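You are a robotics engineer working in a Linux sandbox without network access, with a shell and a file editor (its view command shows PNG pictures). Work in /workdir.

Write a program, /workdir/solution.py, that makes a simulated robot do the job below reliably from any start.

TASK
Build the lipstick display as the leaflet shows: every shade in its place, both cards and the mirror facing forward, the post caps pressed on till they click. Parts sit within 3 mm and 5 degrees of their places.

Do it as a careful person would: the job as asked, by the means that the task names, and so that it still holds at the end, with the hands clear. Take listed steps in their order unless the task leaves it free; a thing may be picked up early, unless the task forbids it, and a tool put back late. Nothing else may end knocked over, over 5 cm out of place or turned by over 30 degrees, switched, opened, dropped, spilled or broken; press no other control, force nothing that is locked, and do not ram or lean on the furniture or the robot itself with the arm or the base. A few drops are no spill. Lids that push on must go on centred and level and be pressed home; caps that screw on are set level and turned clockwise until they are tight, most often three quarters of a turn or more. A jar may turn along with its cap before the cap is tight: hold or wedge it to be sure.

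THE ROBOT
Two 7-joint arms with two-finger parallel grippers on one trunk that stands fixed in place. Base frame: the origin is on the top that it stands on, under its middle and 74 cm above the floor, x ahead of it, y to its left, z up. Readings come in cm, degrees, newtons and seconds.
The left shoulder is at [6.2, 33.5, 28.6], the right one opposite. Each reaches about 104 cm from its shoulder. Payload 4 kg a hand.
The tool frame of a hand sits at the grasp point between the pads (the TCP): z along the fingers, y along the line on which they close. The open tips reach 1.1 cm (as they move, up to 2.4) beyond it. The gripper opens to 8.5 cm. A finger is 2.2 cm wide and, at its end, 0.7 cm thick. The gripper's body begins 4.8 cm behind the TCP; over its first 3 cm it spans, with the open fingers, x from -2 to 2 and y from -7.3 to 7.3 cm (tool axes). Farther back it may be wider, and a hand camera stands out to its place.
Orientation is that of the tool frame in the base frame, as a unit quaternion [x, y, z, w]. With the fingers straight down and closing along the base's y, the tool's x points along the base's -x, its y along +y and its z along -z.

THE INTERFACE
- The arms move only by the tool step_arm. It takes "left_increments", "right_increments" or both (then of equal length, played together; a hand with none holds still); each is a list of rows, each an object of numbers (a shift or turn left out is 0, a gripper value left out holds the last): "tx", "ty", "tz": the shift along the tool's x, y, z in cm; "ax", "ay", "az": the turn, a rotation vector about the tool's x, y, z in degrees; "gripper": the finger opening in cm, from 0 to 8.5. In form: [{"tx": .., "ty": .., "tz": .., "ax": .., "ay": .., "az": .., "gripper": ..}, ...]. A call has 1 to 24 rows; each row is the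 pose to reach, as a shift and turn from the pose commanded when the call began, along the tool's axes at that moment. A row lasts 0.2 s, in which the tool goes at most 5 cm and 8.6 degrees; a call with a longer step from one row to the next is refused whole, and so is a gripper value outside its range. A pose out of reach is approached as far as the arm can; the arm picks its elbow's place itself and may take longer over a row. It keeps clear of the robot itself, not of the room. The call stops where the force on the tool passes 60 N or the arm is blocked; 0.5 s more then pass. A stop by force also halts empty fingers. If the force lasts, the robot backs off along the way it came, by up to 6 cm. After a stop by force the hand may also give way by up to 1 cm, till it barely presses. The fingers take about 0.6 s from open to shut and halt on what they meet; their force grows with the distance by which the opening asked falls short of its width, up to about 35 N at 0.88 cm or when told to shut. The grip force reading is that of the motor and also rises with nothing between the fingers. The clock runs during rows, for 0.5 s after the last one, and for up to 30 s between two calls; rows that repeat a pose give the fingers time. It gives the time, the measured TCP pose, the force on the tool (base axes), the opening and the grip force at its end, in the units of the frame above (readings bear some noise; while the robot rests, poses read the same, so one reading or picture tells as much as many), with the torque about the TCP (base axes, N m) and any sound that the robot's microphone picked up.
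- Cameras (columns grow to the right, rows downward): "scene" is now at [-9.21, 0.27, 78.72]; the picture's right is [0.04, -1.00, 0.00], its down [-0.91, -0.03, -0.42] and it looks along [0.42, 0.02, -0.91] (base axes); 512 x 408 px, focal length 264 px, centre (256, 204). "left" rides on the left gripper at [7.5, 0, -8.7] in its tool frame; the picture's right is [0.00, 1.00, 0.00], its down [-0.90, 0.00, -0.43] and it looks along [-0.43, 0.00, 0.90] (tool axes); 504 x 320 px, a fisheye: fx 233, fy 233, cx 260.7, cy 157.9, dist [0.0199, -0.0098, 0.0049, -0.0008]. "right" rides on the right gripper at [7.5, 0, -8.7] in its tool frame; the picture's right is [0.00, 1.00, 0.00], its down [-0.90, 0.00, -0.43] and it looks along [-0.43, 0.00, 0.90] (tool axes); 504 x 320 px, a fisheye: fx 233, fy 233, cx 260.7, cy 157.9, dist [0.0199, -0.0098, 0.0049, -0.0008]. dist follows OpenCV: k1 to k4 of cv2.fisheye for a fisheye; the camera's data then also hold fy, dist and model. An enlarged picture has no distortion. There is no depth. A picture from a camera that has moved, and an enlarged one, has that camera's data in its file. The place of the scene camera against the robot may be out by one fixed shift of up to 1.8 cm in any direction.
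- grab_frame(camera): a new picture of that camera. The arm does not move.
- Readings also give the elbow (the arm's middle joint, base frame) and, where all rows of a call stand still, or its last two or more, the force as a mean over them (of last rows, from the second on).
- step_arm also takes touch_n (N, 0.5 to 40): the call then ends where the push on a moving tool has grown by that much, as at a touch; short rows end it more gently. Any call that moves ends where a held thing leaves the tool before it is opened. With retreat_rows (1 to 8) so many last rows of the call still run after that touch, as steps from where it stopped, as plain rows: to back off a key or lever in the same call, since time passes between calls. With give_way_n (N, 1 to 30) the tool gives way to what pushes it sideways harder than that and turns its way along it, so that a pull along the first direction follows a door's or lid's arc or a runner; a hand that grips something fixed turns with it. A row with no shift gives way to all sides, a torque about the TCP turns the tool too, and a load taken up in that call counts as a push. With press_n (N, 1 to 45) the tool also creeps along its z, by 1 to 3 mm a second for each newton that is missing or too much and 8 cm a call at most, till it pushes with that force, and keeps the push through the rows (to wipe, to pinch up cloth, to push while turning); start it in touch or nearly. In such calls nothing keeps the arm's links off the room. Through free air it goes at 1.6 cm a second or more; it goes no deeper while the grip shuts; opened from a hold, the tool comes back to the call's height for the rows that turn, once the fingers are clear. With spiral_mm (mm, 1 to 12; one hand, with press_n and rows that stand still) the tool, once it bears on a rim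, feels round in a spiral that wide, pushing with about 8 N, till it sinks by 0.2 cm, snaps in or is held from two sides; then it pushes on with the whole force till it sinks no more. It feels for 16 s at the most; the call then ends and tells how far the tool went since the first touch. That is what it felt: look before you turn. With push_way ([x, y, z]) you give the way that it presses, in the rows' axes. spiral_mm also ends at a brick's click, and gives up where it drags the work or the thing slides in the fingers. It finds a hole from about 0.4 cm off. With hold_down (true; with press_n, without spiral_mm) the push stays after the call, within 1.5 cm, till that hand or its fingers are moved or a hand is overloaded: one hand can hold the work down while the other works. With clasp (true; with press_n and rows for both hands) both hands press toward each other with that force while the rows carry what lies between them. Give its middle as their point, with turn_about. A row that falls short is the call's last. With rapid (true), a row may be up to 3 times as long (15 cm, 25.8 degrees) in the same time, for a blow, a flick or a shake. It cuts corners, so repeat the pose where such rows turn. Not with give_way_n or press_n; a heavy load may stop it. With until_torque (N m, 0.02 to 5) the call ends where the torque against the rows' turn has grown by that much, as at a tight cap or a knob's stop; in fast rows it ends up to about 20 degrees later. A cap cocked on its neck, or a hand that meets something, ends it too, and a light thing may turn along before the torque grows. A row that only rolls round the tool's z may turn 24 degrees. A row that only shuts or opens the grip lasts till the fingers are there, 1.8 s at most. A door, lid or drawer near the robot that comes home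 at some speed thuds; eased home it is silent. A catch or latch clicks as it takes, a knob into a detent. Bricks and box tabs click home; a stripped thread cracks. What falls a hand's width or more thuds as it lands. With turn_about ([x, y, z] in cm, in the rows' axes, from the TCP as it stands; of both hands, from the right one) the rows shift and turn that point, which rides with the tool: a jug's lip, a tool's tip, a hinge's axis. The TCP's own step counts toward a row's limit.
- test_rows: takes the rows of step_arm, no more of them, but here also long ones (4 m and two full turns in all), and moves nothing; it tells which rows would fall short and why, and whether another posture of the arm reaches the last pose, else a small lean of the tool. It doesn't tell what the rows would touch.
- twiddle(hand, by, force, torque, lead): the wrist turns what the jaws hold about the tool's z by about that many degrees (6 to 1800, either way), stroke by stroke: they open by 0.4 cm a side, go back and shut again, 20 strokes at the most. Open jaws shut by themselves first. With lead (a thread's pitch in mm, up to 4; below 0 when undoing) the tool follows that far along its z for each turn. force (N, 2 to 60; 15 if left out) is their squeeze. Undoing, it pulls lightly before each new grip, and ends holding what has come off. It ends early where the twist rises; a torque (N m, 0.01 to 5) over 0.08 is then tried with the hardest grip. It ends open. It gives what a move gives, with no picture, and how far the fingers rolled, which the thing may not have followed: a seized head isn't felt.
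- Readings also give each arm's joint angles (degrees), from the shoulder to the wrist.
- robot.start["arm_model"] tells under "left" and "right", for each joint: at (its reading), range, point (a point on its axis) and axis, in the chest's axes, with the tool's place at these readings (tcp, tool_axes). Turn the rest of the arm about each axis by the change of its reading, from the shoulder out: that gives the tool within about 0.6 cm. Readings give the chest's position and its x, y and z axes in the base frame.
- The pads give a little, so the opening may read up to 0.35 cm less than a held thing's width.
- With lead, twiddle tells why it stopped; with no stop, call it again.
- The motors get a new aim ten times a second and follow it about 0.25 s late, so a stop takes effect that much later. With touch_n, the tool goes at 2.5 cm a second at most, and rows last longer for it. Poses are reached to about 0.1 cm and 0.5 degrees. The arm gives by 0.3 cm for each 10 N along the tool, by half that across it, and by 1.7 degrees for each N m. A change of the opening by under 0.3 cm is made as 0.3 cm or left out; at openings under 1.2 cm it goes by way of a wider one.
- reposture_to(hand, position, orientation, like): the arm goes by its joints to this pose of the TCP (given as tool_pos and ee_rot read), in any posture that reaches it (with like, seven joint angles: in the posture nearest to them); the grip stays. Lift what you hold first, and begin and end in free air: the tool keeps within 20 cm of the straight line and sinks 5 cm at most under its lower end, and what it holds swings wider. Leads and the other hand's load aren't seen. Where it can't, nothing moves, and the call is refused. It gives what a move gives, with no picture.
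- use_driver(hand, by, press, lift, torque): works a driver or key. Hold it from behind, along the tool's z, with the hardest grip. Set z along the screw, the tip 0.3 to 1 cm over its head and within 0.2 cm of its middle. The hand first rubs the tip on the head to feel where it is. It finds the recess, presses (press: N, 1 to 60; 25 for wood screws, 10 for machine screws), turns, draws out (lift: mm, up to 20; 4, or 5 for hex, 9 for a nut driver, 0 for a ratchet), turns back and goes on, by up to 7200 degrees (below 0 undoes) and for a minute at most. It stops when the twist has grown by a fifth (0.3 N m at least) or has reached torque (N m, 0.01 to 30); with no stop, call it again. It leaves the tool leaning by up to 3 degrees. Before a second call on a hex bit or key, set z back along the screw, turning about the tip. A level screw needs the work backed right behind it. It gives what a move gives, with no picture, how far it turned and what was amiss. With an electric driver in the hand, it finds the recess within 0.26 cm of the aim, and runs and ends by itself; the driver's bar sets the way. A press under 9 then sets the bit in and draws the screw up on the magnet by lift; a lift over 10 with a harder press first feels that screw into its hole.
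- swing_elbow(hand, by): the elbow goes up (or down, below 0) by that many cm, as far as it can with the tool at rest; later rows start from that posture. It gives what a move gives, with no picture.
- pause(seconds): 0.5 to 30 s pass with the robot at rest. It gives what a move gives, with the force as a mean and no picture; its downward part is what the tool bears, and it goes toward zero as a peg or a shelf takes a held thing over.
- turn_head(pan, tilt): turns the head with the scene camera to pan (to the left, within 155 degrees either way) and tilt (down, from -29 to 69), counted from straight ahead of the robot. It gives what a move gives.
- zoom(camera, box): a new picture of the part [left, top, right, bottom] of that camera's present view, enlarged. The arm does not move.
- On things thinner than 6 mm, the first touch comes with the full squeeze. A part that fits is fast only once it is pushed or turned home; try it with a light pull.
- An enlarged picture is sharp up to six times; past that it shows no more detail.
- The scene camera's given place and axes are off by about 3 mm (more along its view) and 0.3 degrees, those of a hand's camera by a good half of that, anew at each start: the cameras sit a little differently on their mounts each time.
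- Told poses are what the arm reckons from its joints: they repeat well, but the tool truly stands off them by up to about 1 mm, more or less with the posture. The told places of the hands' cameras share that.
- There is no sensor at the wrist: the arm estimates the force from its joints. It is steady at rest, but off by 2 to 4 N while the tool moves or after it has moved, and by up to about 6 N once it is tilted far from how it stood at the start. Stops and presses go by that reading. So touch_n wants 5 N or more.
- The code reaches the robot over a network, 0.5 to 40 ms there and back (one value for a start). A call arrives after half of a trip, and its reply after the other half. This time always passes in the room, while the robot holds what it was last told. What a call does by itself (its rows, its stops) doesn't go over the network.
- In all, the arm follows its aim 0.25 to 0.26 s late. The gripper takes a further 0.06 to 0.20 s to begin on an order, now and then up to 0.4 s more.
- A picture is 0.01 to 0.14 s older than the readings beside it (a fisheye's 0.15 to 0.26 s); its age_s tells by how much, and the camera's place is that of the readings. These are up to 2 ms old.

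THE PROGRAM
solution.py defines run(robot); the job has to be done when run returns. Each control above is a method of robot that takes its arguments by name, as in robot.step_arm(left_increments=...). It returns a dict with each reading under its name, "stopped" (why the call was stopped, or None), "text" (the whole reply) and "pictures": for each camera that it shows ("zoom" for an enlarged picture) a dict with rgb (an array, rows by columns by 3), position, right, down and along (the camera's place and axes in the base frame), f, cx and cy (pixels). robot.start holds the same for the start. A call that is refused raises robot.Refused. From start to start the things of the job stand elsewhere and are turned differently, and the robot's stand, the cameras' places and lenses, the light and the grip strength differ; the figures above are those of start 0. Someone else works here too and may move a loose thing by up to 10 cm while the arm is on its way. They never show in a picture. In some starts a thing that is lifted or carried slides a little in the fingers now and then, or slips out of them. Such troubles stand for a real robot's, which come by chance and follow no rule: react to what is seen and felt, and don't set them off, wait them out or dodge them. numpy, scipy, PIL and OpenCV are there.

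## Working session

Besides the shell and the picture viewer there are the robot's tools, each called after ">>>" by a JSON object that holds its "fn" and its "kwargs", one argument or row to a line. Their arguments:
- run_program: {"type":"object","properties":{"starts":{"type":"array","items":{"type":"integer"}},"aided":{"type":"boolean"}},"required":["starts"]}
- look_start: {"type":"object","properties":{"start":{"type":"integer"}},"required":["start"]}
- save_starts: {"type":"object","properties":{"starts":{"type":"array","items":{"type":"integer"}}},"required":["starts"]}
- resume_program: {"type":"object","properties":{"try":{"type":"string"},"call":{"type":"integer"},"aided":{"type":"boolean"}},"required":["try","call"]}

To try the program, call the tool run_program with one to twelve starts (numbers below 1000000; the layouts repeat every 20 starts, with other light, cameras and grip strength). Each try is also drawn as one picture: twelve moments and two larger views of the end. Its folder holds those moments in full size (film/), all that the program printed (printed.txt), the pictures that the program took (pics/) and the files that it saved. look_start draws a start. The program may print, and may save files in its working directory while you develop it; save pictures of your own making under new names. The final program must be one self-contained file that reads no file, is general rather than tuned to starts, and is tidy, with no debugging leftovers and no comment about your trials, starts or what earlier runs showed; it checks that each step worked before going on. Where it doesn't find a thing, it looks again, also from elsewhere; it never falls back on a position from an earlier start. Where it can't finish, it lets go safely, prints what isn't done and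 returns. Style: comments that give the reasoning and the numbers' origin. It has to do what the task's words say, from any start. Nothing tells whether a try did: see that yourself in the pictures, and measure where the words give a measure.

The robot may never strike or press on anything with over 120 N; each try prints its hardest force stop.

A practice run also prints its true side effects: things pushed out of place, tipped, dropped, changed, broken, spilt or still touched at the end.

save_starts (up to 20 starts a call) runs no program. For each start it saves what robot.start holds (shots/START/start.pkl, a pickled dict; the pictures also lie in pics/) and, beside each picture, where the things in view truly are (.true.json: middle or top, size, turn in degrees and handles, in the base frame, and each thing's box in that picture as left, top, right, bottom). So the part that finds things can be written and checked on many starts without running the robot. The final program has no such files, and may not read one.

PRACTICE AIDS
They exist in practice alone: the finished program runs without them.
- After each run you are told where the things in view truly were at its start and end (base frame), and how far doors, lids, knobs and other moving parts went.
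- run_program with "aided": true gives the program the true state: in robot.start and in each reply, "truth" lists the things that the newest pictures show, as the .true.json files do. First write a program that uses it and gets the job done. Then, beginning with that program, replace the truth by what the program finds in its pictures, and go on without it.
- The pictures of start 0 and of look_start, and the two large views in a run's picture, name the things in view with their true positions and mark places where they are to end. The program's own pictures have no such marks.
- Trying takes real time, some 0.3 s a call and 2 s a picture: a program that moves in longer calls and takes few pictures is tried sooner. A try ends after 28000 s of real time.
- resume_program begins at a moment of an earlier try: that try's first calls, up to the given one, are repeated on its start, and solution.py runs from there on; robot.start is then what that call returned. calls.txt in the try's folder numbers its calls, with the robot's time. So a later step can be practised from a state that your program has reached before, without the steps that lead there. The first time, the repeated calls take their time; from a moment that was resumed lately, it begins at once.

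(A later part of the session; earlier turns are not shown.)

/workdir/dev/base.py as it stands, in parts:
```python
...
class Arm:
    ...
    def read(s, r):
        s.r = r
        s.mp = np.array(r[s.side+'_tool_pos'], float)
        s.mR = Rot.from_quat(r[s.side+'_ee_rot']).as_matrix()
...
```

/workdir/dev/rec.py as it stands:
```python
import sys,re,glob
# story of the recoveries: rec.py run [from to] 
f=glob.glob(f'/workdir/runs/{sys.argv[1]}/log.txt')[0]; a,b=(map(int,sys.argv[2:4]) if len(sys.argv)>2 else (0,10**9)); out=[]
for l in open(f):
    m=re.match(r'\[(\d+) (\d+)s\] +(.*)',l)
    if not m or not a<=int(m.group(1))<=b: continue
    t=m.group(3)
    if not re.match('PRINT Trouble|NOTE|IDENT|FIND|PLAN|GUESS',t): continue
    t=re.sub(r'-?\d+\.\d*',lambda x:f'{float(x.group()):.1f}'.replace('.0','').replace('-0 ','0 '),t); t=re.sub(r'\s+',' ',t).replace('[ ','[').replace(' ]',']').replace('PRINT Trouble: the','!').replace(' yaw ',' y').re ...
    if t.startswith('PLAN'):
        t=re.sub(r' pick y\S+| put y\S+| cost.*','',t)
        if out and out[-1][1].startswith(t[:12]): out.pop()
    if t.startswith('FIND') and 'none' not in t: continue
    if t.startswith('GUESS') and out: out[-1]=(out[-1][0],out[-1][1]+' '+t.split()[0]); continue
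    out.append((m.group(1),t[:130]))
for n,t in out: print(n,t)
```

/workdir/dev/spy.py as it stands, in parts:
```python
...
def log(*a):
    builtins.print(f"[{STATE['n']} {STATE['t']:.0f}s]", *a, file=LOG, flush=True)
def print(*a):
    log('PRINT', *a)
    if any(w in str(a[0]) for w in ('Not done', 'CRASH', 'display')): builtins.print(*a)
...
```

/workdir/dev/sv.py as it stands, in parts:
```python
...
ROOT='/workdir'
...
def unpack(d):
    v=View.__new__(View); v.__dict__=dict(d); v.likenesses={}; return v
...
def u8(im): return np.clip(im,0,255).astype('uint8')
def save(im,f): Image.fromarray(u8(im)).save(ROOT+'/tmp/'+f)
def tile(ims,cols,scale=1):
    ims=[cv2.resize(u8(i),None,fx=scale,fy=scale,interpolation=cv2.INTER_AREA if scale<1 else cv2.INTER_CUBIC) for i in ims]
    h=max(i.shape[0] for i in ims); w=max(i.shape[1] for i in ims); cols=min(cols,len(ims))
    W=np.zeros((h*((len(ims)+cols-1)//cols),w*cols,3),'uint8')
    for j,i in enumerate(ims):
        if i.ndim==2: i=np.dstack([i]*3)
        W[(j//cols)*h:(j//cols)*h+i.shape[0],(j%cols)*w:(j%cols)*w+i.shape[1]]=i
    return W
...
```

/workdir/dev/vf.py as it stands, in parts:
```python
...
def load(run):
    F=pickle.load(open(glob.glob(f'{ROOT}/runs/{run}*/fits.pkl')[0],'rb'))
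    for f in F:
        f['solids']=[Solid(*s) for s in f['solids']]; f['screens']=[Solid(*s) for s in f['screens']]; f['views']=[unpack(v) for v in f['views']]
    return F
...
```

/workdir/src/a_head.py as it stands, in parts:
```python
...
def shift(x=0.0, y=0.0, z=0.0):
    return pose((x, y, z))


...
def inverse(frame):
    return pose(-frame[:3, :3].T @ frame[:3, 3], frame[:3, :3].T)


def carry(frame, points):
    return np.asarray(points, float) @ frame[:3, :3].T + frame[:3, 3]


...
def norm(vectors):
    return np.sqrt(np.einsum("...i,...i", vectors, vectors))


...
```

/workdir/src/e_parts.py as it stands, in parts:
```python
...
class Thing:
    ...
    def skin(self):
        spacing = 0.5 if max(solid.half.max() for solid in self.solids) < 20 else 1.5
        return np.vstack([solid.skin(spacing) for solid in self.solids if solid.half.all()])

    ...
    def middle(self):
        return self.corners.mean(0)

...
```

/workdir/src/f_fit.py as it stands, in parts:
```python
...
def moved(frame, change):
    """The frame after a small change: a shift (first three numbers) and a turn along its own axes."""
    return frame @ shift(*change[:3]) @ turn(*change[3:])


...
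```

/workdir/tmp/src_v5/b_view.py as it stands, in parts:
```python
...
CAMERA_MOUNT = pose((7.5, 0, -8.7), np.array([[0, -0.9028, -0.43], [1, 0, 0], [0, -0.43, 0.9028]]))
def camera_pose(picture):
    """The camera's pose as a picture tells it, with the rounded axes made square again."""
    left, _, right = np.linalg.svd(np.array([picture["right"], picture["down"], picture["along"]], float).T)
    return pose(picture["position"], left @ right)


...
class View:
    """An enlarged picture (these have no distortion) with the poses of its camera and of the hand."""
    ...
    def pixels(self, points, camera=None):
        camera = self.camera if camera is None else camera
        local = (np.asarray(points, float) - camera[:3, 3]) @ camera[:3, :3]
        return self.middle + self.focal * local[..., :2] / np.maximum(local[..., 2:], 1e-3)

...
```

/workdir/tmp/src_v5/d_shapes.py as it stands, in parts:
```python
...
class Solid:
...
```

```bash
cd /workdir; for s in 1 2 8; do echo "== $s"; python3 dev/rec.py 026_start$s | cut -c1-120 | head -95; done
```

```text
== 1
271 PLAN post [42 29.9 0.5] y-0 t0 -> left to [39 0 1] 0 lean 0
293 NOTE dropped post [44 20.8 19.8] y0.4 t0.6
293 ! post has slipped out of the fingers.
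323 IDENT#0 post 3 [44.2 20.6 0] y-0 t0.6 -> False GUESS#0
348 IDENT#1 post 3 [51.7 25.7 0] y-86.2 t0 -> False
373 IDENT#2 post 3 [42 28.7 3.3] y-92.8 t90 -> False
398 IDENT#3 post 3 [50.3 31 3.3] y-150.4 t90 -> False
545 IDENT#4 post 3 [41.2 -40.8 0] y-107.2 t0 -> False
578 IDENT#5 post 3 [55.6 28.1 1] y4.5 t90 -> [71.5 29.2 1] y-174.5 t71.4 gap [-0.1 0.1 0.1] t71 y95
578 PLAN post [42 23.9 0.5] y-0 t0 -> left to [39 -23 1] 0 lean 10
600 NOTE dropped post [47.1 2.9 14.6] y-89.8 t0.5
600 ! post has slipped out of the fingers.
630 IDENT#6 post 3 [46.7 3.2 0] y-89.2 t0.5 -> False GUESS#1
655 IDENT#7 post 3 [45.6 6.8 1] y-177 t90 -> [45.6 7 1.9] y-86.7 t95.9 gap [-0.1 0.1 0.2] t90 y3
655 PLAN post [71.5 29.2 1] y-174.5 t71.4 -> left to [17 -5 0] 0 lean 60
677 ! post has slipped out of the fingers.
708 IDENT#8 post 3 [16.8 -5 0] y-152.5 t0 -> False GUESS#2
733 IDENT#9 post 3 [21 -4.9 0] y-155.6 t0 -> [21 -4.9 0] y-155.8 t0 gap [-0 0.1 0.1] t0 y115
733 PRINT Trouble: no arm can bring the post to its place.
733 PLAN gloss riser [55.8 22.1 0] y-5.8 t0 -> left to [34 -11 2] 9 lean 0
769 PLAN pink gloss [38.8 -44.6 0] y-29.9 t0 -> right to [34 -5 3] 0 lean 0
798 NOTE dropped pink gloss [41.5 -38.6 9.8] y-22.2 t0.5
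798 ! pink gloss has slipped out of the fingers.
829 IDENT#10 pink gloss 3 [41.8 -38.6 0] y-23.4 t0.5 -> False GUESS#3
853 IDENT#11 pink gloss 3 [37.1 -42.1 0.9] y-161.5 t90 -> [37.1 -42.1 1] y-161.5 t91.3 gap [-0 0.1 0.1] t90 y-72
853 PLAN red gloss [41.5 -36.6 0] y-17.3 t0 -> right to [34 -13 3] 0 lean 0
875 NOTE dropped red gloss [39.6 -22.3 9.8] y-7.5 t0.4
875 ! red gloss has slipped out of the fingers.
907 IDENT#12 red gloss 3 [39.4 -22.4 0] y-6.9 t0.4 -> False GUESS#4
933 IDENT#13 red gloss 3 [46.6 -28.1 0.9] y98.7 t90 -> [46.5 -28.1 0.7] y98.5 t88.8 gap [0 0.1 0.2] t90 y120
1014 PLAN pink gloss [22.2 10 0] y-0.3 t0 -> left to [34 -5 3] 0 lean 0
1053 PLAN red gloss [46.5 -28.1 0.7] y98.5 t88.8 -> left to [22 10 0] 0 lean 60
1086 ! red gloss does not touch down.
1102 PLAN mirror [42 14.4 0.5] y-0 t0 -> right to [33 -24 1] 0 lean 0
1133 NOTE dropped mirror [43.1 3.9 10.3] y0.2 t0.8
1133 ! mirror has slipped out of the fingers.
1164 IDENT#14 mirror 3 [43 3.5 0] y1.2 t0.8 -> False GUESS#5
1190 IDENT#15 mirror 3 [41.1 7.8 2.7] y-92.5 t90 -> [41.2 7.8 2.6] y-91.5 t90.8 gap [-0 0.1 0.2] t90 y178
1190 PLAN wand pot [26.2 37.1 0] y-0 t0 -> left to [33 2 1] 0 lean 10
1220 NOTE dropped wand pot [32.8 30.2 9.8] y176.1 t0.4
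1220 ! wand pot has slipped out of the fingers.
1251 IDENT#16 wand pot 3 [33.1 29.9 0] y176.1 t0.4 -> False GUESS#6
1277 IDENT#17 wand pot 3 [41 44.2 1.8] y-31.7 t90 -> False
1302 IDENT#18 wand pot 3 [31.7 19.5 3.7] y-6.7 t90 -> False
1327 IDENT#19 wand pot 3 [32.3 46.7 1.8] y-91.5 t90 -> False
1485 IDENT#20 wand pot 3 [32.4 46.4 1.8] y-98.2 t90 -> False
1499 IDENT#21 wand pot 1 [57.3 -70 0] y-0 t0 -> False
1530 IDENT#22 wand pot 3 [27.9 36.4 1.8] y44.9 t90 -> False
1530 FIND wand pot none [([31.2, 38.7, 1.8], 90)]
1530 ! wand pot is nowhere to be seen.
1566 PLAN mirror [23.2 10 0.4] y-0 t90 -> right to [22 10 0] 0 lean 60
1598 ! mirror has slipped out of the fingers.
1632 IDENT#23 mirror 3 [22.6 9.5 0.4] y-2.3 t90 -> False GUESS#7
1657 IDENT#24 mirror 3 [28.3 8.7 0.4] y-5.4 t90 -> [28.3 8.7 0.4] y-5.4 t90.9 gap [-0 0.1 0.1] t90 y-95
1697 IDENT#25 wand pot 3 [32.6 30.1 0] y176.1 t0.4 -> False GUESS#8
1722 IDENT#26 wand pot 3 [49.9 44.8 1.8] y-144.1 t90 -> False
1747 IDENT#27 wand pot 3 [43.6 47.8 1.8] y-73.9 t90 -> False
1772 IDENT#28 wand pot 3 [51.6 45.1 1.8] y-153.9 t90 -> False
1907 IDENT#29 wand pot 1 [58.5 -69.7 0] y-0 t0 -> False
1939 IDENT#30 wand pot 3 [32.4 46.4 1.8] y-96.5 t90 -> False
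1953 IDENT#31 wand pot 1 [59.3 -72.4 1.8] y88.6 t90 -> [59.3 -65.5 1.5] y-90 t84.7 gap [-28.1 107.6 0] t90 y0
1953 PLAN red lip [33.7 -49.3 0] y-0 t0 -> right to [29 -2 1] 0 lean 0
1975 NOTE dropped red lip [40.9 -27.9 13.7] y171.2 t0.6
1975 ! red lip has slipped out of the fingers.
2007 IDENT#32 red lip 3 [41.2 -28.4 0] y171.2 t0.6 -> False GUESS#9
2033 IDENT#33 red lip 3 [32.7 -39.6 1] y48.4 t90 -> [37.5 -34.2 0.9] y-132.3 t89.5 gap [0 0.1 0.1] t90 y-42
2033 PLAN purple lip [18.8 -20.2 0] y-0 t0 -> left to [29 -13 1] 0 lean 0
2062 NOTE dropped purple lip [24.3 -17.1 9.5] y112.2 t0.5
2062 ! purple lip has slipped out of the fingers.
2093 IDENT#34 purple lip 3 [24.7 -17.6 0] y112.2 t0.5 -> False GUESS#10
2118 IDENT#35 purple lip 3 [21.6 -10.7 1] y-92.3 t90 -> [21.3 -17.9 1.1] y87.1 t92.5 gap [0 0.1 0] t90 y177
2118 PLAN red lip [37.5 -34.2 0.9] y-132.3 t89.5 -> right to [31 15 1] 90 lean 120
2149 ! red lip has slipped out of the fingers.
2181 IDENT#36 red lip 3 [37.5 -34.4 0.9] y-133.7 t89.5 -> False GUESS#11
2206 IDENT#37 red lip 3 [37.5 -37.3 1] y-134.6 t90 -> [37.5 -37.3 0.9] y-134.5 t88.8 gap [0.1 0.1 -0] t90 y-45
2207 PLAN purple lip [21.3 -17.9 1.1] y87.1 t92.5 -> right to [31 15 1] 90 lean 90
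2242 ! purple lip does not rest where it was let go.
2274 IDENT#38 purple lip 3 [30.7 14.6 1] y179.1 t90 -> [30.7 14.2 1] y179.6 t90.4 gap [0.1 0.1 0.1] t90 y-90
2274 PLAN post [21 -4.9 0] y-155.8 t0 -> right to [39 0 1] 0 lean 0
2312 PRINT Trouble: no arm can bring the post to its place.
2312 PRINT Trouble: no arm can bring the post to its place.
2348 PLAN red gloss [17 -4.9 0] y-89.4 t0 -> right to [34 -13 3] 0 lean 0
2386 PLAN mirror [28.3 8.7 0.4] y-5.4 t90.9 -> right to [33 -24 1] 0 lean 45
2430 PRINT Trouble: no arm can bring the wand pot to its place.
2431 PRINT Trouble: no arm can bring the wand pot to its place.
2502 PLAN red lip [17 -5 0] y-90 t0 -> right to [29 -2 1] 0 lean 0
2575 PLAN purple lip [17 -4.9 0] y-90 t0 -> right to [29 -13 1] 0 lean 0
== 2
272 PLAN post [37.1 35 0.5] y0.1 t0 -> left to [34 5 1] 0 lean 0
294 NOTE dropped post [39.5 26.1 19.7] y-0.1 t0.4
294 ! post has slipped out of the fingers.
324 IDENT#0 post 3 [39.6 25.6 0] y1.4 t0.4 -> False GUESS#0
350 IDENT#1 post 3 [52.8 28.3 0] y-130.5 t0 -> False
375 IDENT#2 post 3 [35.3 28.3 2.3] y-176.2 t0 -> False
400 IDENT#3 post 3 [51.3 27 0] y77.6 t0 -> False
556 IDENT#4 post 3 [63.1 38.1 1] y131.8 t90 -> [63.1 38.1 1.1] y131.8 t90.4 gap [-0.1 0.1 -0] t90 y42
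556 PLAN post [37.1 29 0.5] y0.1 t0 -> left to [34 -18 1] 0 lean 0
578 NOTE dropped post [43 7.9 13.6] y-91.1 t0.6
578 ! post has slipped out of the fingers.
608 IDENT#5 post 3 [43.2 7.5 0] y-90.7 t0.6 -> False GUESS#1
633 IDENT#6 post 3 [43.9 4.8 1] y-14.7 t90 -> [43.8 4.8 0.8] y165.3 t89 gap [-0.1 -0 0] t90 y-105
633 PLAN post [63.1 38.1 1.1] y131.8 t90.4 -> left to [12 0 0] 0 lean 60
696 IDENT#7 post 3 [12 -0 0] y-150 t0 -> [12.1 0 0] y-149.5 t0 gap [-0.1 0.1 0.1] t0 y120
696 PLAN post [12.1 0 0] y-149.5 t0 -> right to [34 5 1] 0 lean 0
745 PLAN post [43.8 4.8 0.8] y165.3 t89 -> right to [5 21 1] 90 lean 70
746 PRINT Trouble: no arm can bring the post to its place.
746 PLAN gloss riser [26 20.4 0] y0.2 t0 -> right to [29 -6 2] 9 lean 0
782 PLAN pink gloss [26.3 -46.6 0] y5 t0 -> right to [29 -0 3] 0 lean 0
803 NOTE dropped pink gloss [30.3 -43.7 9.7] y5.1 t0.4
803 ! pink gloss has slipped out of the fingers.
834 IDENT#8 pink gloss 3 [29.9 -43.8 0] y5.2 t0.4 -> False GUESS#2
858 IDENT#9 pink gloss 3 [28.1 -45.4 0] y4.4 t0 -> [28.1 -45.4 0] y3.7 t0 gap [0 0.1 0] t0 y-86
858 PLAN red gloss [32.1 -30.2 0] y11.4 t0 -> right to [29 -8 3] 0 lean 0
880 NOTE dropped red gloss [33.2 -17.9 9.8] y4.5 t0.5
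880 ! red gloss has slipped out of the fingers.
912 IDENT#10 red gloss 3 [33 -17.9 0] y5.6 t0.5 -> False GUESS#3
937 IDENT#11 red gloss 3 [33.1 -21.4 2.6] y6.5 t0 -> [33.1 -21.4 2.6] y5.9 t0 gap [-0.1 0 0] t0 y-83
937 PLAN pink gloss [28.1 -45.4 0] y3.7 t0 -> right to [29 -0 3] 0 lean 10
978 PLAN red gloss [33.1 -21.4 2.6] y5.9 t0 -> right to [29 -8 3] 0 lean 10
1016 PLAN mirror [37.1 19.5 0.5] y0.1 t0 -> right to [28 -19 1] 0 lean 0
1038 NOTE dropped mirror [38 8.5 18.1] y0 t0.5
1038 ! mirror has slipped out of the fingers.
1069 IDENT#12 mirror 3 [37.7 8.9 0] y-2.7 t0.5 -> False GUESS#4
1094 IDENT#13 mirror 3 [30.9 -8 3] y142.8 t90 -> False
1119 IDENT#14 mirror 3 [38.6 16.3 3] y-89.5 t90 -> False
1144 IDENT#15 mirror 3 [26.6 -6.3 3] y1.3 t90 -> False
1297 IDENT#16 mirror 3 [26.6 -13 3] y-2.3 t90 -> False
1322 IDENT#17 mirror 3 [33.3 -13.9 3] y176.6 t90 -> False
1347 IDENT#18 mirror 3 [28.1 -4.3 3] y71.4 t90 -> False
1347 FIND mirror none [([37.7, 11.5, 6.1], 0)]
1347 ! mirror is nowhere to be seen.
1347 PLAN wand pot [14.1 -13.3 0] y-0 t0 -> left to [28 7 1] 0 lean 0
1377 NOTE dropped wand pot [19.5 -9 13.8] y109.4 t0.4
1377 ! wand pot has slipped out of the fingers.
1407 IDENT#19 wand pot 3 [19.7 -8.9 0] y109.4 t0.4 -> False GUESS#5
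1433 IDENT#20 wand pot 3 [11.1 -2.6 1.8] y124 t90 -> [11 -2.6 1.9] y124 t90.8 gap [-0 0 0] t90 y34
1464 IDENT#21 mirror 3 [37.8 8.8 0] y0 t0.5 -> False GUESS#6
1490 IDENT#22 mirror 3 [37.6 15.7 3] y-89.9 t90 -> False
1515 IDENT#23 mirror 3 [37.3 9.1 2.7] y86.5 t90 -> False
1540 IDENT#24 mirror 3 [36 7 3] y66.3 t90 -> False
1689 IDENT#25 mirror 3 [33.2 -14.4 3] y172.4 t90 -> False
1714 IDENT#26 mirror 3 [26.9 -12.7 3] y-26.6 t90 -> False
1739 IDENT#27 mirror 3 [42.1 16 2.7] y-103.7 t90 -> False
1739 FIND mirror none [([37.7, 11.5, 6.1], 0)]
1739 ! mirror is nowhere to be seen.
1739 PRINT Trouble: no arm can bring the wand pot to its place.
1739 PLAN red lip [3.8 -12.1 0] y-0 t0 -> left to [24 3 1] 0 lean 0
1770 NOTE dropped red lip [16 -6.1 9.5] y104.7 t0.4
1770 ! red lip has slipped out of the fingers.
1801 IDENT#28 red lip 3 [16.2 -6 0] y104.7 t0.4 -> False GUESS#7
1827 IDENT#29 red lip 3 [34.2 -7.7 3.6] y-156.6 t90 -> False
1950 FIND red lip none [([13.1, -61.3, -73], 90)]
1950 ! red lip is nowhere to be seen.
1950 PLAN purple lip [25.1 -31 0] y-0 t0 -> right to [24 -8 1] 0 lean 10
1971 NOTE dropped purple lip [27.4 -26.2 9.5] y-176 t0.5
1971 ! purple lip has slipped out of the fingers.
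2003 IDENT#30 purple lip 3 [27.2 -26.1 0] y-176 t0.5 -> False GUESS#8
2028 IDENT#31 purple lip 3 [38.5 -32.6 1] y-166.4 t90 -> [31.5 -34.3 1] y13.9 t90.8 gap [-0.1 0 0.1] t90 y104
2059 IDENT#32 red lip 3 [16 -6 0] y104.7 t0.4 -> False GUESS#9
2190 FIND red lip none [([13.1, -61.3, -73], 90)]
2190 ! red lip is nowhere to be seen.
2190 PRINT Trouble: no arm can bring the purple lip to its place.
2241 PLAN post [43.8 4.8 0.8] y165.3 t89 -> right to [24 -45 1] 90 lean 90
2242 PRINT Trouble: no arm can bring the post to its place.
2290 PLAN post [43.8 4.8 0.8] y165.3 t89 -> right to [24 -45 1] 90 lean 90
2291 PRINT Trouble: no arm can bring the post to its place.
2323 IDENT#33 mirror 3 [37.8 8.8 0] y0.1 t0.5 -> False GUESS#10
2349 IDENT#34 mirror 3 [31.3 -7.3 3] y147.6 t90 -> False
2374 IDENT#35 mirror 3 [31.5 -6.3 3] y-169 t90 -> False
2399 IDENT#36 mirror 3 [38.6 17.2 3] y-89 t90 -> False
2553 IDENT#37 mirror 3 [33.2 -14.2 3] y175.6 t90 -> False
2578 IDENT#38 mirror 3 [27.3 -12.2 3] y-28.8 t90 -> False
2603 IDENT#39 mirror 3 [29 -4.3 3] y65.6 t90 -> False
2603 FIND mirror none [([37.7, 11.5, 6.1], 0)]
2603 ! mirror is nowhere to be seen.
2603 PRINT Trouble: no arm can bring the wand pot to its place.
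2634 IDENT#40 mirror 3 [37.8 8.8 0] y-0.7 t0.5 -> False GUESS#11
2659 IDENT#41 mirror 3 [30.9 -7.5 3] y146.4 t90 -> False
2684 IDENT#42 mirror 3 [31.4 -4.7 3] y-147.8 t90 -> False
2709 IDENT#43 mirror 3 [38.7 16.9 3] y-90 t90 -> False
2864 IDENT#44 mirror 3 [33.2 -14.5 3] y172 t90 -> False
2889 IDENT#45 mirror 3 [26.9 -12.7 3] y-26.7 t90 -> False
2914 IDENT#46 mirror 3 [40.6 16.5 2.7] y-86.8 t90 -> False
== 8
275 PLAN post [41.9 39.9 0.5] y0 t0 -> left to [39 10 1] 0 lean 0
297 NOTE dropped post [43.9 30.3 19.6] y0.2 t0.6
297 ! post has slipped out of the fingers.
327 IDENT#0 post 3 [43.5 30.4 0] y-0.7 t0.6 -> False GUESS#0
352 IDENT#1 post 3 [57.7 37.5 1] y-131.7 t90 -> False
377 IDENT#2 post 3 [59 38.9 1] y-132 t90 -> [58.4 38.5 1] y-40.8 t80.9 gap [0 0.1 -0.1] t82 y-43
377 PLAN post [41.9 33.9 0.5] y0 t0 -> left to [39 -13 1] 0 lean 0
399 NOTE dropped post [47.6 12.5 13.7] y-90.2 t0.7
399 ! post has slipped out of the fingers.
430 IDENT#3 post 3 [47.8 12.6 0] y-88.1 t0.7 -> False GUESS#1
454 IDENT#4 post 3 [47.5 14.7 0] y-81.8 t0 -> [47.5 14.7 0] y-81.3 t0 gap [0.1 0.1 0.1] t0 y-172
454 PRINT Trouble: no arm can bring the post to its place.
454 PLAN post [47.5 14.7 0] y-81.3 t0 -> left to [39 -13 1] 0 lean 10
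493 PLAN gloss riser [57.2 22.6 0] y24.5 t0 -> left to [34 -1 2] 9 lean 0
529 PLAN pink gloss [31.2 -25.5 0] y-17.7 t0 -> right to [34 5 3] 0 lean 0
557 NOTE dropped pink gloss [33.9 -20.8 18.8] y-15.4 t0.4
557 ! pink gloss has slipped out of the fingers.
589 IDENT#5 pink gloss 3 [33.6 -21.2 0] y-16.4 t0.4 -> False GUESS#2
614 IDENT#6 pink gloss 3 [29.5 -23.5 0.9] y-144.2 t90 -> [29.4 -23.5 1.1] y-144.1 t91.1 gap [0.1 0.1 -0] t90 y-54
614 PLAN red gloss [35.1 -22.6 0] y6.5 t0 -> right to [34 -3 3] 0 lean 0
636 NOTE dropped red gloss [36.3 -13.4 18.9] y2 t0.4
636 ! red gloss has slipped out of the fingers.
667 IDENT#7 red gloss 3 [36.3 -13.4 0] y0.6 t0.4 -> False GUESS#3
692 IDENT#8 red gloss 3 [35.8 -19.2 0.9] y-171.9 t90 -> [35.8 -19.2 0.9] y-171.7 t90.9 gap [0.1 0.1 0.1] t90 y-172
770 PLAN pink gloss [17.1 0.1 0] y179.5 t0 -> left to [34 5 3] 0 lean 0
809 PLAN red gloss [35.8 -19.2 0.9] y-171.7 t90.9 -> left to [17 0 0] 0 lean 60
832 ! red gloss has slipped out of the fingers.
863 IDENT#9 red gloss 3 [35.9 -19.5 0.9] y-172.5 t90.9 -> False GUESS#4
889 IDENT#10 red gloss 3 [37.9 -18.2 0.9] y-176.1 t90 -> [37.9 -18.2 1] y-175.2 t92.6 gap [0.1 0.1 0.2] t90 y-86
889 PLAN mirror [41.9 24.4 0.5] y0 t0 -> left to [33 -14 1] 0 lean 0
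911 NOTE dropped mirror [43 16.2 11.6] y0.1 t0.7
911 ! mirror has slipped out of the fingers.
941 IDENT#11 mirror 3 [42.7 16.3 0] y-0.7 t0.7 -> False GUESS#5
966 IDENT#12 mirror 3 [41.5 6.1 0.4] y156.6 t90 -> [41.4 6.2 3.1] y155.4 t103.1 gap [0.2 0.1 0] t103 y66
966 PLAN wand pot [58.2 39.9 0] y-0 t0 -> left to [33 12 1] 0 lean 0
974 ! wand pot is no longer where it was.
1007 IDENT#13 wand pot 3 [58.5 40.1 0] y-0 t0 -> False GUESS#6
1032 IDENT#14 wand pot 3 [58.3 40.9 0] y-0 t0 -> [58.4 40.9 0] y-0 t0 gap [0.1 0.1 0] t0 y15
1077 PLAN mirror [17 4.8 0] y151.1 t0 -> right to [33 -14 1] 0 lean 0
1116 PLAN wand pot [58.4 40.9 0] y-0 t0 -> left to [33 12 1] 0 lean 0
1144 NOTE dropped wand pot [53.2 28 9.6] y176.3 t0.5
1144 ! wand pot has slipped out of the fingers.
1175 IDENT#15 wand pot 3 [53 27.9 0] y176.3 t0.5 -> False GUESS#7
1200 IDENT#16 wand pot 3 [67 29.6 1.8] y170.2 t90 -> [67 29.6 1.7] y170.1 t88.9 gap [1.4 -0.1 0] t90 y80
1200 PLAN red lip [15.6 -36.1 0] y-0 t0 -> right to [29 8 1] 0 lean 30
1228 NOTE dropped red lip [25.7 -22.5 9.8] y-142.5 t0.5
1228 ! red lip has slipped out of the fingers.
1261 IDENT#17 red lip 3 [25.6 -23 0] y-142.5 t0.5 -> False GUESS#8
1286 IDENT#18 red lip 3 [24.4 -25.1 1] y-70.4 t90 -> [24.4 -25 1.1] y-70.6 t90.7 gap [0.1 0.1 -0.1] t90 y19
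1318 IDENT#19 orange gloss 3 [28.4 -33.5 0] y15.9 t0 -> False GUESS#9
1342 IDENT#20 orange gloss 3 [26.6 -44.5 0.9] y-4.6 t90 -> [26.5 -44.5 0.7] y-4.7 t86.6 gap [0.1 0 0.1] t90 y-95
1342 PLAN purple lip [34 -47.3 0] y-0 t0 -> right to [29 -3 1] 0 lean 0
1364 NOTE dropped purple lip [39.4 -35.5 19.6] y176.1 t0.9
1364 ! purple lip has slipped out of the fingers.
1394 IDENT#21 purple lip 3 [38.8 -35 0] y176.1 t0.9 -> False GUESS#10
1419 IDENT#22 purple lip 3 [40.3 -29.2 1] y-102.1 t90 -> False
1445 IDENT#23 purple lip 3 [39.3 -32.7 -0.1] y-0 t0 -> False
1470 IDENT#24 purple lip 3 [38.7 -35.1 -0.1] y-0 t0 -> False
1627 IDENT#25 purple lip 3 [40.2 -29.2 1] y-101 t90 -> [40.3 -29.2 0.9] y-102.3 t90.3 gap [0.2 0 0.1] t90 y168
1697 PLAN red lip [17 -4.9 0] y-90 t0 -> left to [29 8 1] 0 lean 0
1788 PLAN purple lip [17.1 0 0] y-30 t0 -> left to [29 -3 1] 0 lean 0
1835 PLAN post [58.4 38.5 1] y-40.8 t80.9 -> left to [17 -3 1] 90 lean 120
1856 ! fingers closed to 2.4 cm, not on the post.
1889 IDENT#26 post 3 [58.3 38.5 1] y-41.1 t80.9 -> [58.4 38.4 1] y48.8 t82.3 gap [0 0.1 0.1] t81 y-42
1889 PLAN post [58.4 38.4 1] y48.8 t82.3 -> left to [17 -3 1] 90 lean 120
1925 PLAN post [17 -3.3 1] y-90.2 t90 -> right to [17 0 0] 0 lean 60
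1996 IDENT#27 post 3 [17 -0.1 0] y150.1 t0 -> [17 -0.1 0] y150.9 t0 gap [0 0.1 0.1] t0 y60
1996 PLAN post [17 -0.1 0] y150.9 t0 -> left to [39 10 1] 0 lean 0
2045 PLAN header card [46.2 31.4 0.5] y0 t0 -> left to [39 -1 10] 0 lean 0
2093 PLAN post cap [9.1 23.1 0] y-0 t0 -> left to [39 10 17] 0 lean 30
2119 NOTE dropped post cap [16.5 14.8 13.2] y89.6 t0.4
2119 ! post cap has slipped out of the fingers.
2150 IDENT#28 post cap 3 [16.4 14.6 0] y89.6 t0.4 -> False GUESS#11
2175 IDENT#29 post cap 3 [12.1 16.9 0.1] y-0 t0 -> False
2201 IDENT#30 post cap 3 [8.3 9.1 0.1] y-0 t0 -> False
2349 IDENT#31 post cap 3 [12 16.9 0.1] y-0 t0 -> False
2382 IDENT#32 post cap 3 [62.9 28.4 0.1] y-0 t0 -> False
2408 IDENT#33 post cap 3 [8.7 9.7 0.1] y-0 t0 -> False
2408 FIND post cap none []
2408 ! post cap is nowhere to be seen.
2439 IDENT#34 post cap 3 [16.3 14.8 0] y89.6 t0.4 -> False GUESS#12
2464 IDENT#35 post cap 3 [12.1 16.9 0.1] y-0 t0 -> False
2489 IDENT#36 post cap 3 [8.4 9.3 0.1] y-0 t0 -> False
2639 IDENT#37 post cap 3 [12 16.8 0.1] y-0 t0 -> False
2663 IDENT#38 post cap 3 [8.8 9.6 0.1] y-0 t0 -> False
2697 IDENT#39 post cap 3 [63.7 28.4 0.1] y-0 t0 -> False
2697 FIND post cap none []
2697 ! post cap is nowhere to be seen.
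2697 PLAN post cap [8.4 9.4 0] y-0 t0 -> right to [39 -13 17] 0 lean 0
2731 NOTE dropped post cap [15.2 8.3 11] y-77.4 t0.6
2731 ! post cap has slipped out of the fingers.
2763 IDENT#40 post cap 3 [14.8 8.1 0] y-77.4 t0.6 -> False GUESS#13
2788 IDENT#41 post cap 3 [11.2 8.6 0.1] y-0 t0 -> False
2813 IDENT#42 post cap 3 [12 16.9 0.1] y-0 t0 -> False
2970 IDENT#43 post cap 3 [12 16.9 0.1] y-0 t0 -> False
```

```bash
cd /workdir; for p in "016_start0 687" "017_start4 535" "021_start26 523" "021_start26 1084" "021_start28 312" "023_start24 1247"; do set -- $p; echo "== $p"; awk -F'[][ ]' -v a=$(($2-7)) -v b=$(($2)) '$2>=a && $2<=b' runs/$1/log.txt | grep -v "fit#" | cut -c1-210 | tail -4;  sed -n "$(($2-4)),$(($2))p" runs/$1/calls.txt | tr '\n' ';'; echo; awk -F'[][ ]' -v a=$2 '$2>=a' runs/$1/log.txt | grep "FIND" | head -1 | cut -c1-170; done
```

```text
== 016_start0 687
[687 731s]  step l 5 {} pos [37.86 35.89  8.35] F [1.3 1.3 0.7] w 0.0 28.0 | stopped in row 5 (left hand): the held thing left the tool 
[687 731s] PRINT the shade strip has slipped out of the fingers
[687 731s] PRINT Not done: the shade strip has slipped out of the fingers
[687 731s] cpu 42 MB 591
683 727.7 s step_arm;684 728.8 s step_arm;685 729.8 s pause;686 729.9 s zoom;687 731.3 s step_arm;
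== 017_start4 535
[531 595s]  step l 1 {} pos [46.64 13.12  4.82] F [-0.8 -0.3  3.7] w 4.01 22.6 |  
[535 599s]  step l 5 {} pos [46.68 13.09 26.73] F [-0.8 -1.3 -2.1] w 0.0 15.7 | heard: thud / stopped in row 5 (left hand): the held thing left the tool HEARD
[535 599s] PRINT Trouble: the gloss riser has slipped out of the fingers.
531 594.6 s step_arm;532 595.7 s pause;533 595.7 s zoom;534 597.3 s step_arm;535 598.9 s step_arm;
== 021_start26 523
[518 622s]  step l 1 {} pos [17.39 48.97  4.68] F [-1.2 -1.9  0.5] w 4.0 39.0 |  
[523 629s]  step l 24 {} pos [24.27 49.04 14.8 ] F [-2.  -0.2  0.7] w 0.0 31.2 | heard: thud / stopped in row 4 (left hand): the held thing left the tool HEARD
[523 629s] PRINT Trouble: the gloss riser has slipped out of the fingers.
519 623.7 s pause;520 624.0 s zoom;521 625.9 s step_arm;522 627.1 s step_arm;523 628.8 s step_arm;
[555 665s] FIND gloss riser [20.51 51.5   0.  ] yaw 81.2 tilt 0.0 TRUE gap [-0.11 -0.1   0.  ] tilt 0 yaw -9.0 [([20.4, 51.4, 2.2], 0)]
== 021_start26 1084
[1079 1380s]  step r 1 {} pos [ 30.18 -44.9    7.5 ] F [3.2 0.1 1.8] w 2.05 38.7 |  
[1084 1388s]  step r 14 {} pos [ 34.56 -19.96  28.99] F [ 2.5 -1.   1. ] w 0.0 23.4 | heard: thud / stopped in row 9 (right hand): the held thing left the tool HEARD
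[1084 1388s] PRINT Trouble: the purple lipstick has slipped out of the fingers.
1080 1381.6 s pause;1081 1381.8 s zoom;1082 1383.6 s step_arm;1083 1385.6 s step_arm;1084 1387.8 s step_arm;
[1116 1423s] FIND purple lipstick [ 29.27 -31.52   1.29] yaw 45.4 tilt 92.7 TRUE gap [-0.23 -0.07 -0.11] tilt 90 yaw -44.0 [([31.6, -29.0, 1.0], 90)]
== 021_start28 312
[307 324s]  step l 1 {} pos [42.03 33.49 15.74] F [1.  1.8 1. ] w 2.0 34.5 |  
[312 333s]  step l 24 {} pos [45.03  0.37 28.9 ] F [2.4 2.5 2.1] w 0.0 25.8 | heard: thud / stopped in row 19 (left hand): the held thing left the tool HEARD
[312 333s] PRINT Trouble: the post has slipped out of the fingers.
308 324.9 s pause;309 325.1 s zoom;310 326.9 s step_arm;311 328.4 s step_arm;312 332.7 s step_arm;
[343 362s] FIND post none [([39.2, 10.5, 9.2], 0), ([51.6, 11.6, 1.0], 90)]
== 023_start24 1247
[1241 1583s]  step r 1 {} pos [ -4.15 -28.09   7.89] F [-0.7  1.3  0.2] w 2.09 40.8 |  
[1247 1590s]  step r 24 {} pos [ -1.92 -22.6   33.95] F [-0.1  1.4 -1.2] w 0.0 25.8 | heard: thud / stopped in row 8 (right hand): the held thing left the tool HEARD
[1247 1590s] PRINT Trouble: the beige lipstick has slipped out of the fingers.
1243 1584.0 s zoom;1244 1585.5 s step_arm;1245 1586.0 s test_rows;1246 1588.0 s step_arm;1247 1589.7 s step_arm;
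[1303 1639s] FIND beige lipstick [ 2.65 -7.6   0.99] yaw -10.5 tilt 90.6 TRUE gap [-0.14 -0.03  0.05] tilt 90 yaw 80.0 [([6.1, -8.3, 1.0], 90)]
```

```bash
cd /workdir/dev; cat > t6.py <<'E'
from sv import *
ims=[]
for run,k in (('026_start1','id17'),('026_start1','id19'),('026_start2','id20'),('026_start8','id16'),('026_start2','id12'),('026_start8','id29'),('026_start8','id30'),('026_start5','id9')):
    d=pickle.load(open(f'{ROOT}/runs/{run}/{k}.pkl','rb')); v=unpack(d['views'][0]); s=300/max(v.rgb.shape[:2]); ims.append(cv2.resize(v.rgb,None,fx=s,fy=s))
d=pickle.load(open(f'{ROOT}/runs/026_start1/gs6.pkl','rb'))
a=tile(ims,4); b=tile([cv2.resize(unpack(v).rgb,(400,400)) for v in d['views']],3)
save(np.vstack([a[:,:1200] if a.shape[1]>=1200 else np.pad(a,((0,0),(0,1200-a.shape[1]),(0,0))),b]),'a.png'); print([v['rgb'].shape for v in d['views']])
E
rm -f ../tmp/a.png; python3 t6.py
```

```text
[(504, 504, 3), (504, 504, 3), (504, 504, 3), (504, 504, 3), (504, 504, 3), (504, 504, 3)]
```

View /workdir/tmp/a.png

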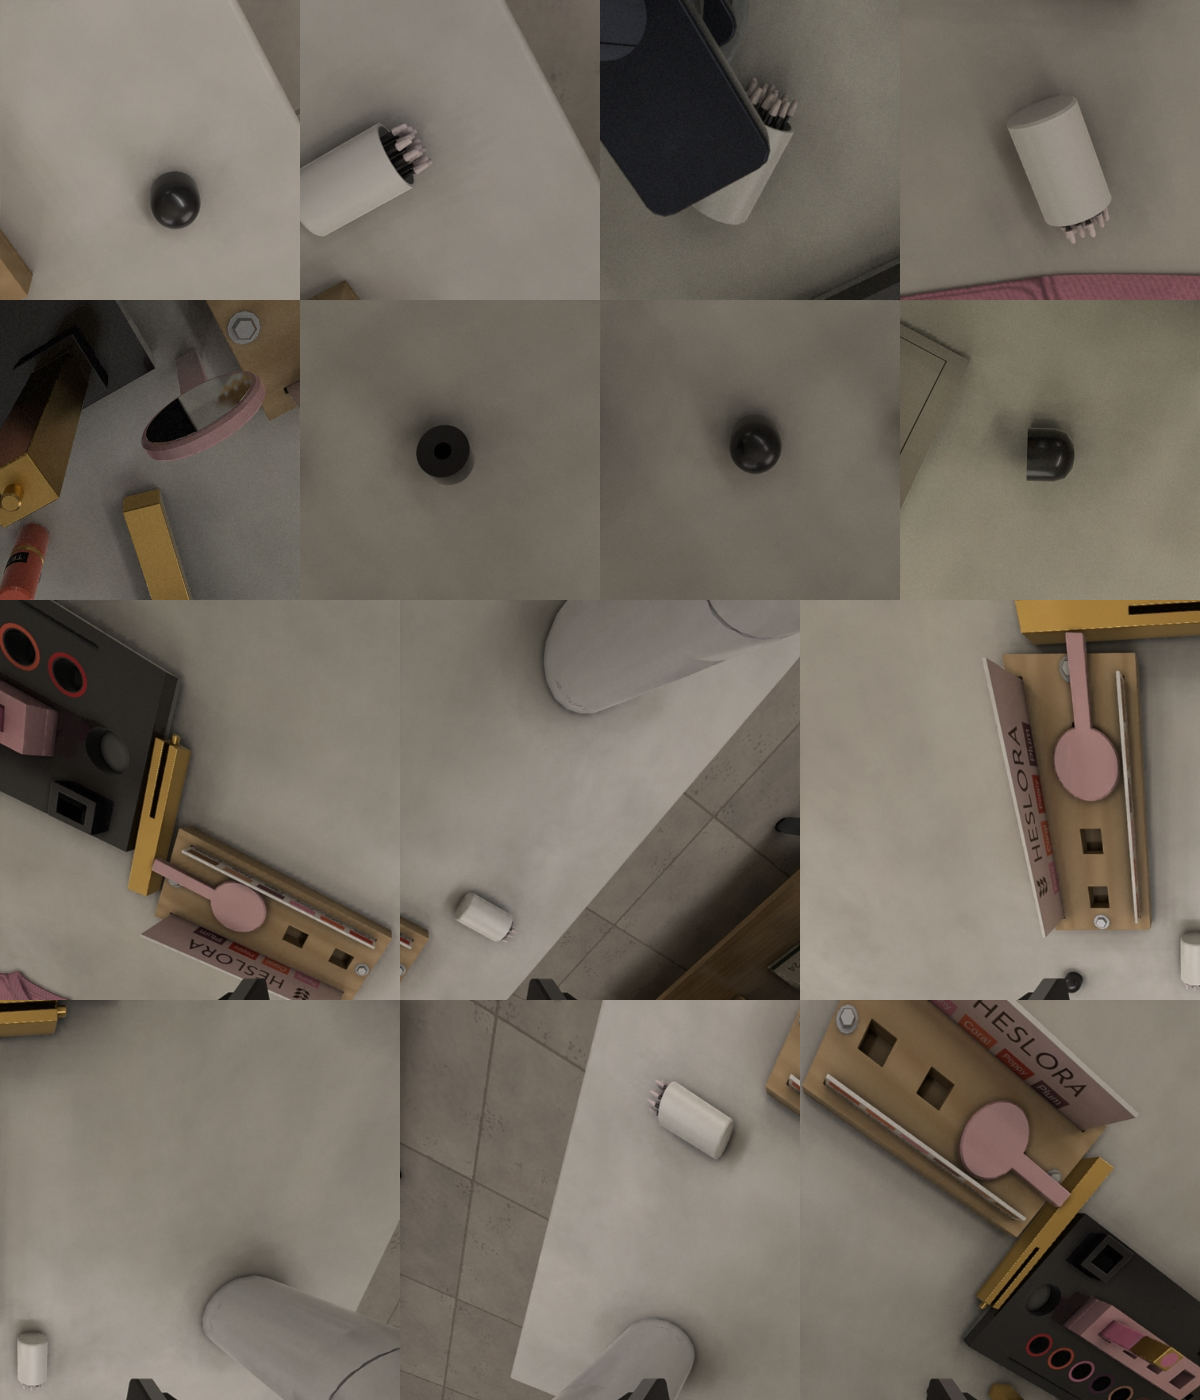

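```bash
cd /workdir/dev; cp -r ../src ../tmp/src_v6; cat ../runs/026_start1/pics/$(ls ../runs/026_start1/pics | grep json | head -1); echo; cat > sweeps.py <<'E'
# rebuild the sweeps of a run from its pictures
from sv import *
import re
def load_sweeps(run):
    d=f'{ROOT}/runs/{run}'; log=open(d+'/log.txt').read(); cal={}
    for m in re.finditer(r'CAL (\w+) \[(.*?)\] \[(.*?)\] offset \[(.*?)\]',log):
        a,b,c=(np.array(x.split(),float) for x in m.groups()[1:]); cal[m.group(1)]=(np.r_[a,b],c)
    P=sorted((int(os.path.basename(f).split('_')[0]),f) for f in glob.glob(d+'/pics/*_zoom.json')); V=[]
    for n,f in P:
        j=json.load(open(f)); hand=camera_pose(j)@inverse(CAMERA_MOUNT)
        if abs(hand[2,3]-36)<.6: V.append((n,f,j,hand))
    out=[]
    for i in range(len(V)-27):
        if norm(V[i][3][:2,3]-(2,57))<1 and norm(V[i+1][3][:2,3]-(2,57))<1 and norm(V[i+27][3][:2,3]-(10,-12))<1:
            def mk(i=i):
                vs=[]
                for k,(n,f,j,hand) in enumerate(V[i:i+28]):
                    x,o=cal['left' if k<14 else 'right']; j=dict(j,rgb=np.array(Image.open(f[:-4]+'png').convert('RGB')))
                    vs.append(View(j,shift(*o)@moved(camera_pose(j),x),shift(*o)@hand,8.5))
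                return vs
            ids=[(int(a),int(b)) for a,b in re.findall(r'\[(\d+) \d+s\] IDENT#(\d+)',log)]
            nxt=[b for a,b in ids if a>V[i+27][0]]
            out.append((V[i][0],mk,pickle.load(open(f'{d}/id{nxt[0]}.pkl','rb')) if nxt else None))
    return out
if __name__=='__main__':
    for s in (1,2,8):
        print(s,[(n,d and d['name']) for n,mk,d in load_sweeps(f'026_start{s}')])
E
python3 sweeps.py
```

```text
{"position": [37.11, 10.81, 38.27], "right": [-0.0007, 1.0, -0.0016], "down": [0.9028, 0.0013, 0.4299], "along": [0.4299, -0.0011, -0.9028], "f": 233.0, "cx": 260.7, "cy": 157.9, "fy": 233.0, "dist": [0.0199, -0.0098, 0.0049, -0.0008], "model": "fisheye", "age_s": 0.213}
1 [(21, 'post'), (446, 'post'), (1398, 'wand pot'), (1850, 'red lipstick')]
2 [(21, 'post'), (449, 'post'), (1219, 'mirror'), (1613, 'mirror'), (1904, 'purple lipstick'), (2145, 'mirror'), (2488, 'mirror'), (2799, 'red lipstick'), (3039, None), (3203, None)]
8 [(22, 'post'), (1549, 'post'), (2282, 'post cap'), (2572, 'post cap'), (2905, 'post cap'), (3171, 'wand pot'), (3584, None)]
```

```bash
cd /workdir/dev; cat > nov1.py <<'E'
from sweeps import *
import dry
def covered(view,solids,margin):
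    mask=np.zeros(view.rgb.shape[:2],np.uint8)
    for solid in solids:
        corners=Solid(solid.shape,solid.frame,solid.half+margin).skin(100)
        if carry(inverse(view.camera),corners)[:,2].min()>1:
            cv2.fillConvexPoly(mask,cv2.convexHull(view.pixels(corners).astype(np.int32)),1)
    return mask>0
def ground_map(view):
    lens=np.array([[view.focal,0,view.middle[0]],[0,view.focal,view.middle[1]],[0,0,1]])
    return lens@inverse(view.camera)[:3][:,[0,1,3]]
def novelty(view,old):
    size=view.rgb.shape[1::-1]
    before=cv2.warpPerspective(old.smooth,ground_map(view)@np.linalg.inv(ground_map(old)),size,borderMode=cv2.BORDER_REPLICATE)
    now=view.smooth*np.median((before/view.smooth)[::4,::4],axis=(0,1))
    k=np.ones((3,3))
    return np.maximum(np.maximum(now-cv2.dilate(before,k),cv2.erode(before,k)-now),0)
if __name__=='__main__':
    run=sys.argv[1]; S=load_sweeps(run); first=S[0][1](); ims=[]
    n,mk,d=S[int(sys.argv[2])]; V=mk()
    for k in map(int,sys.argv[3:]):
        ims+=[V[k].rgb,u8(norm(novelty(V[k],first[k]))*100)]
    save(tile(ims,4,.6),'a.png')
E
rm -f ../tmp/a.png; python3 nov1.py 026_start1 2 2 3 4 5 6 7 8 9
```

```text
(no output)
```

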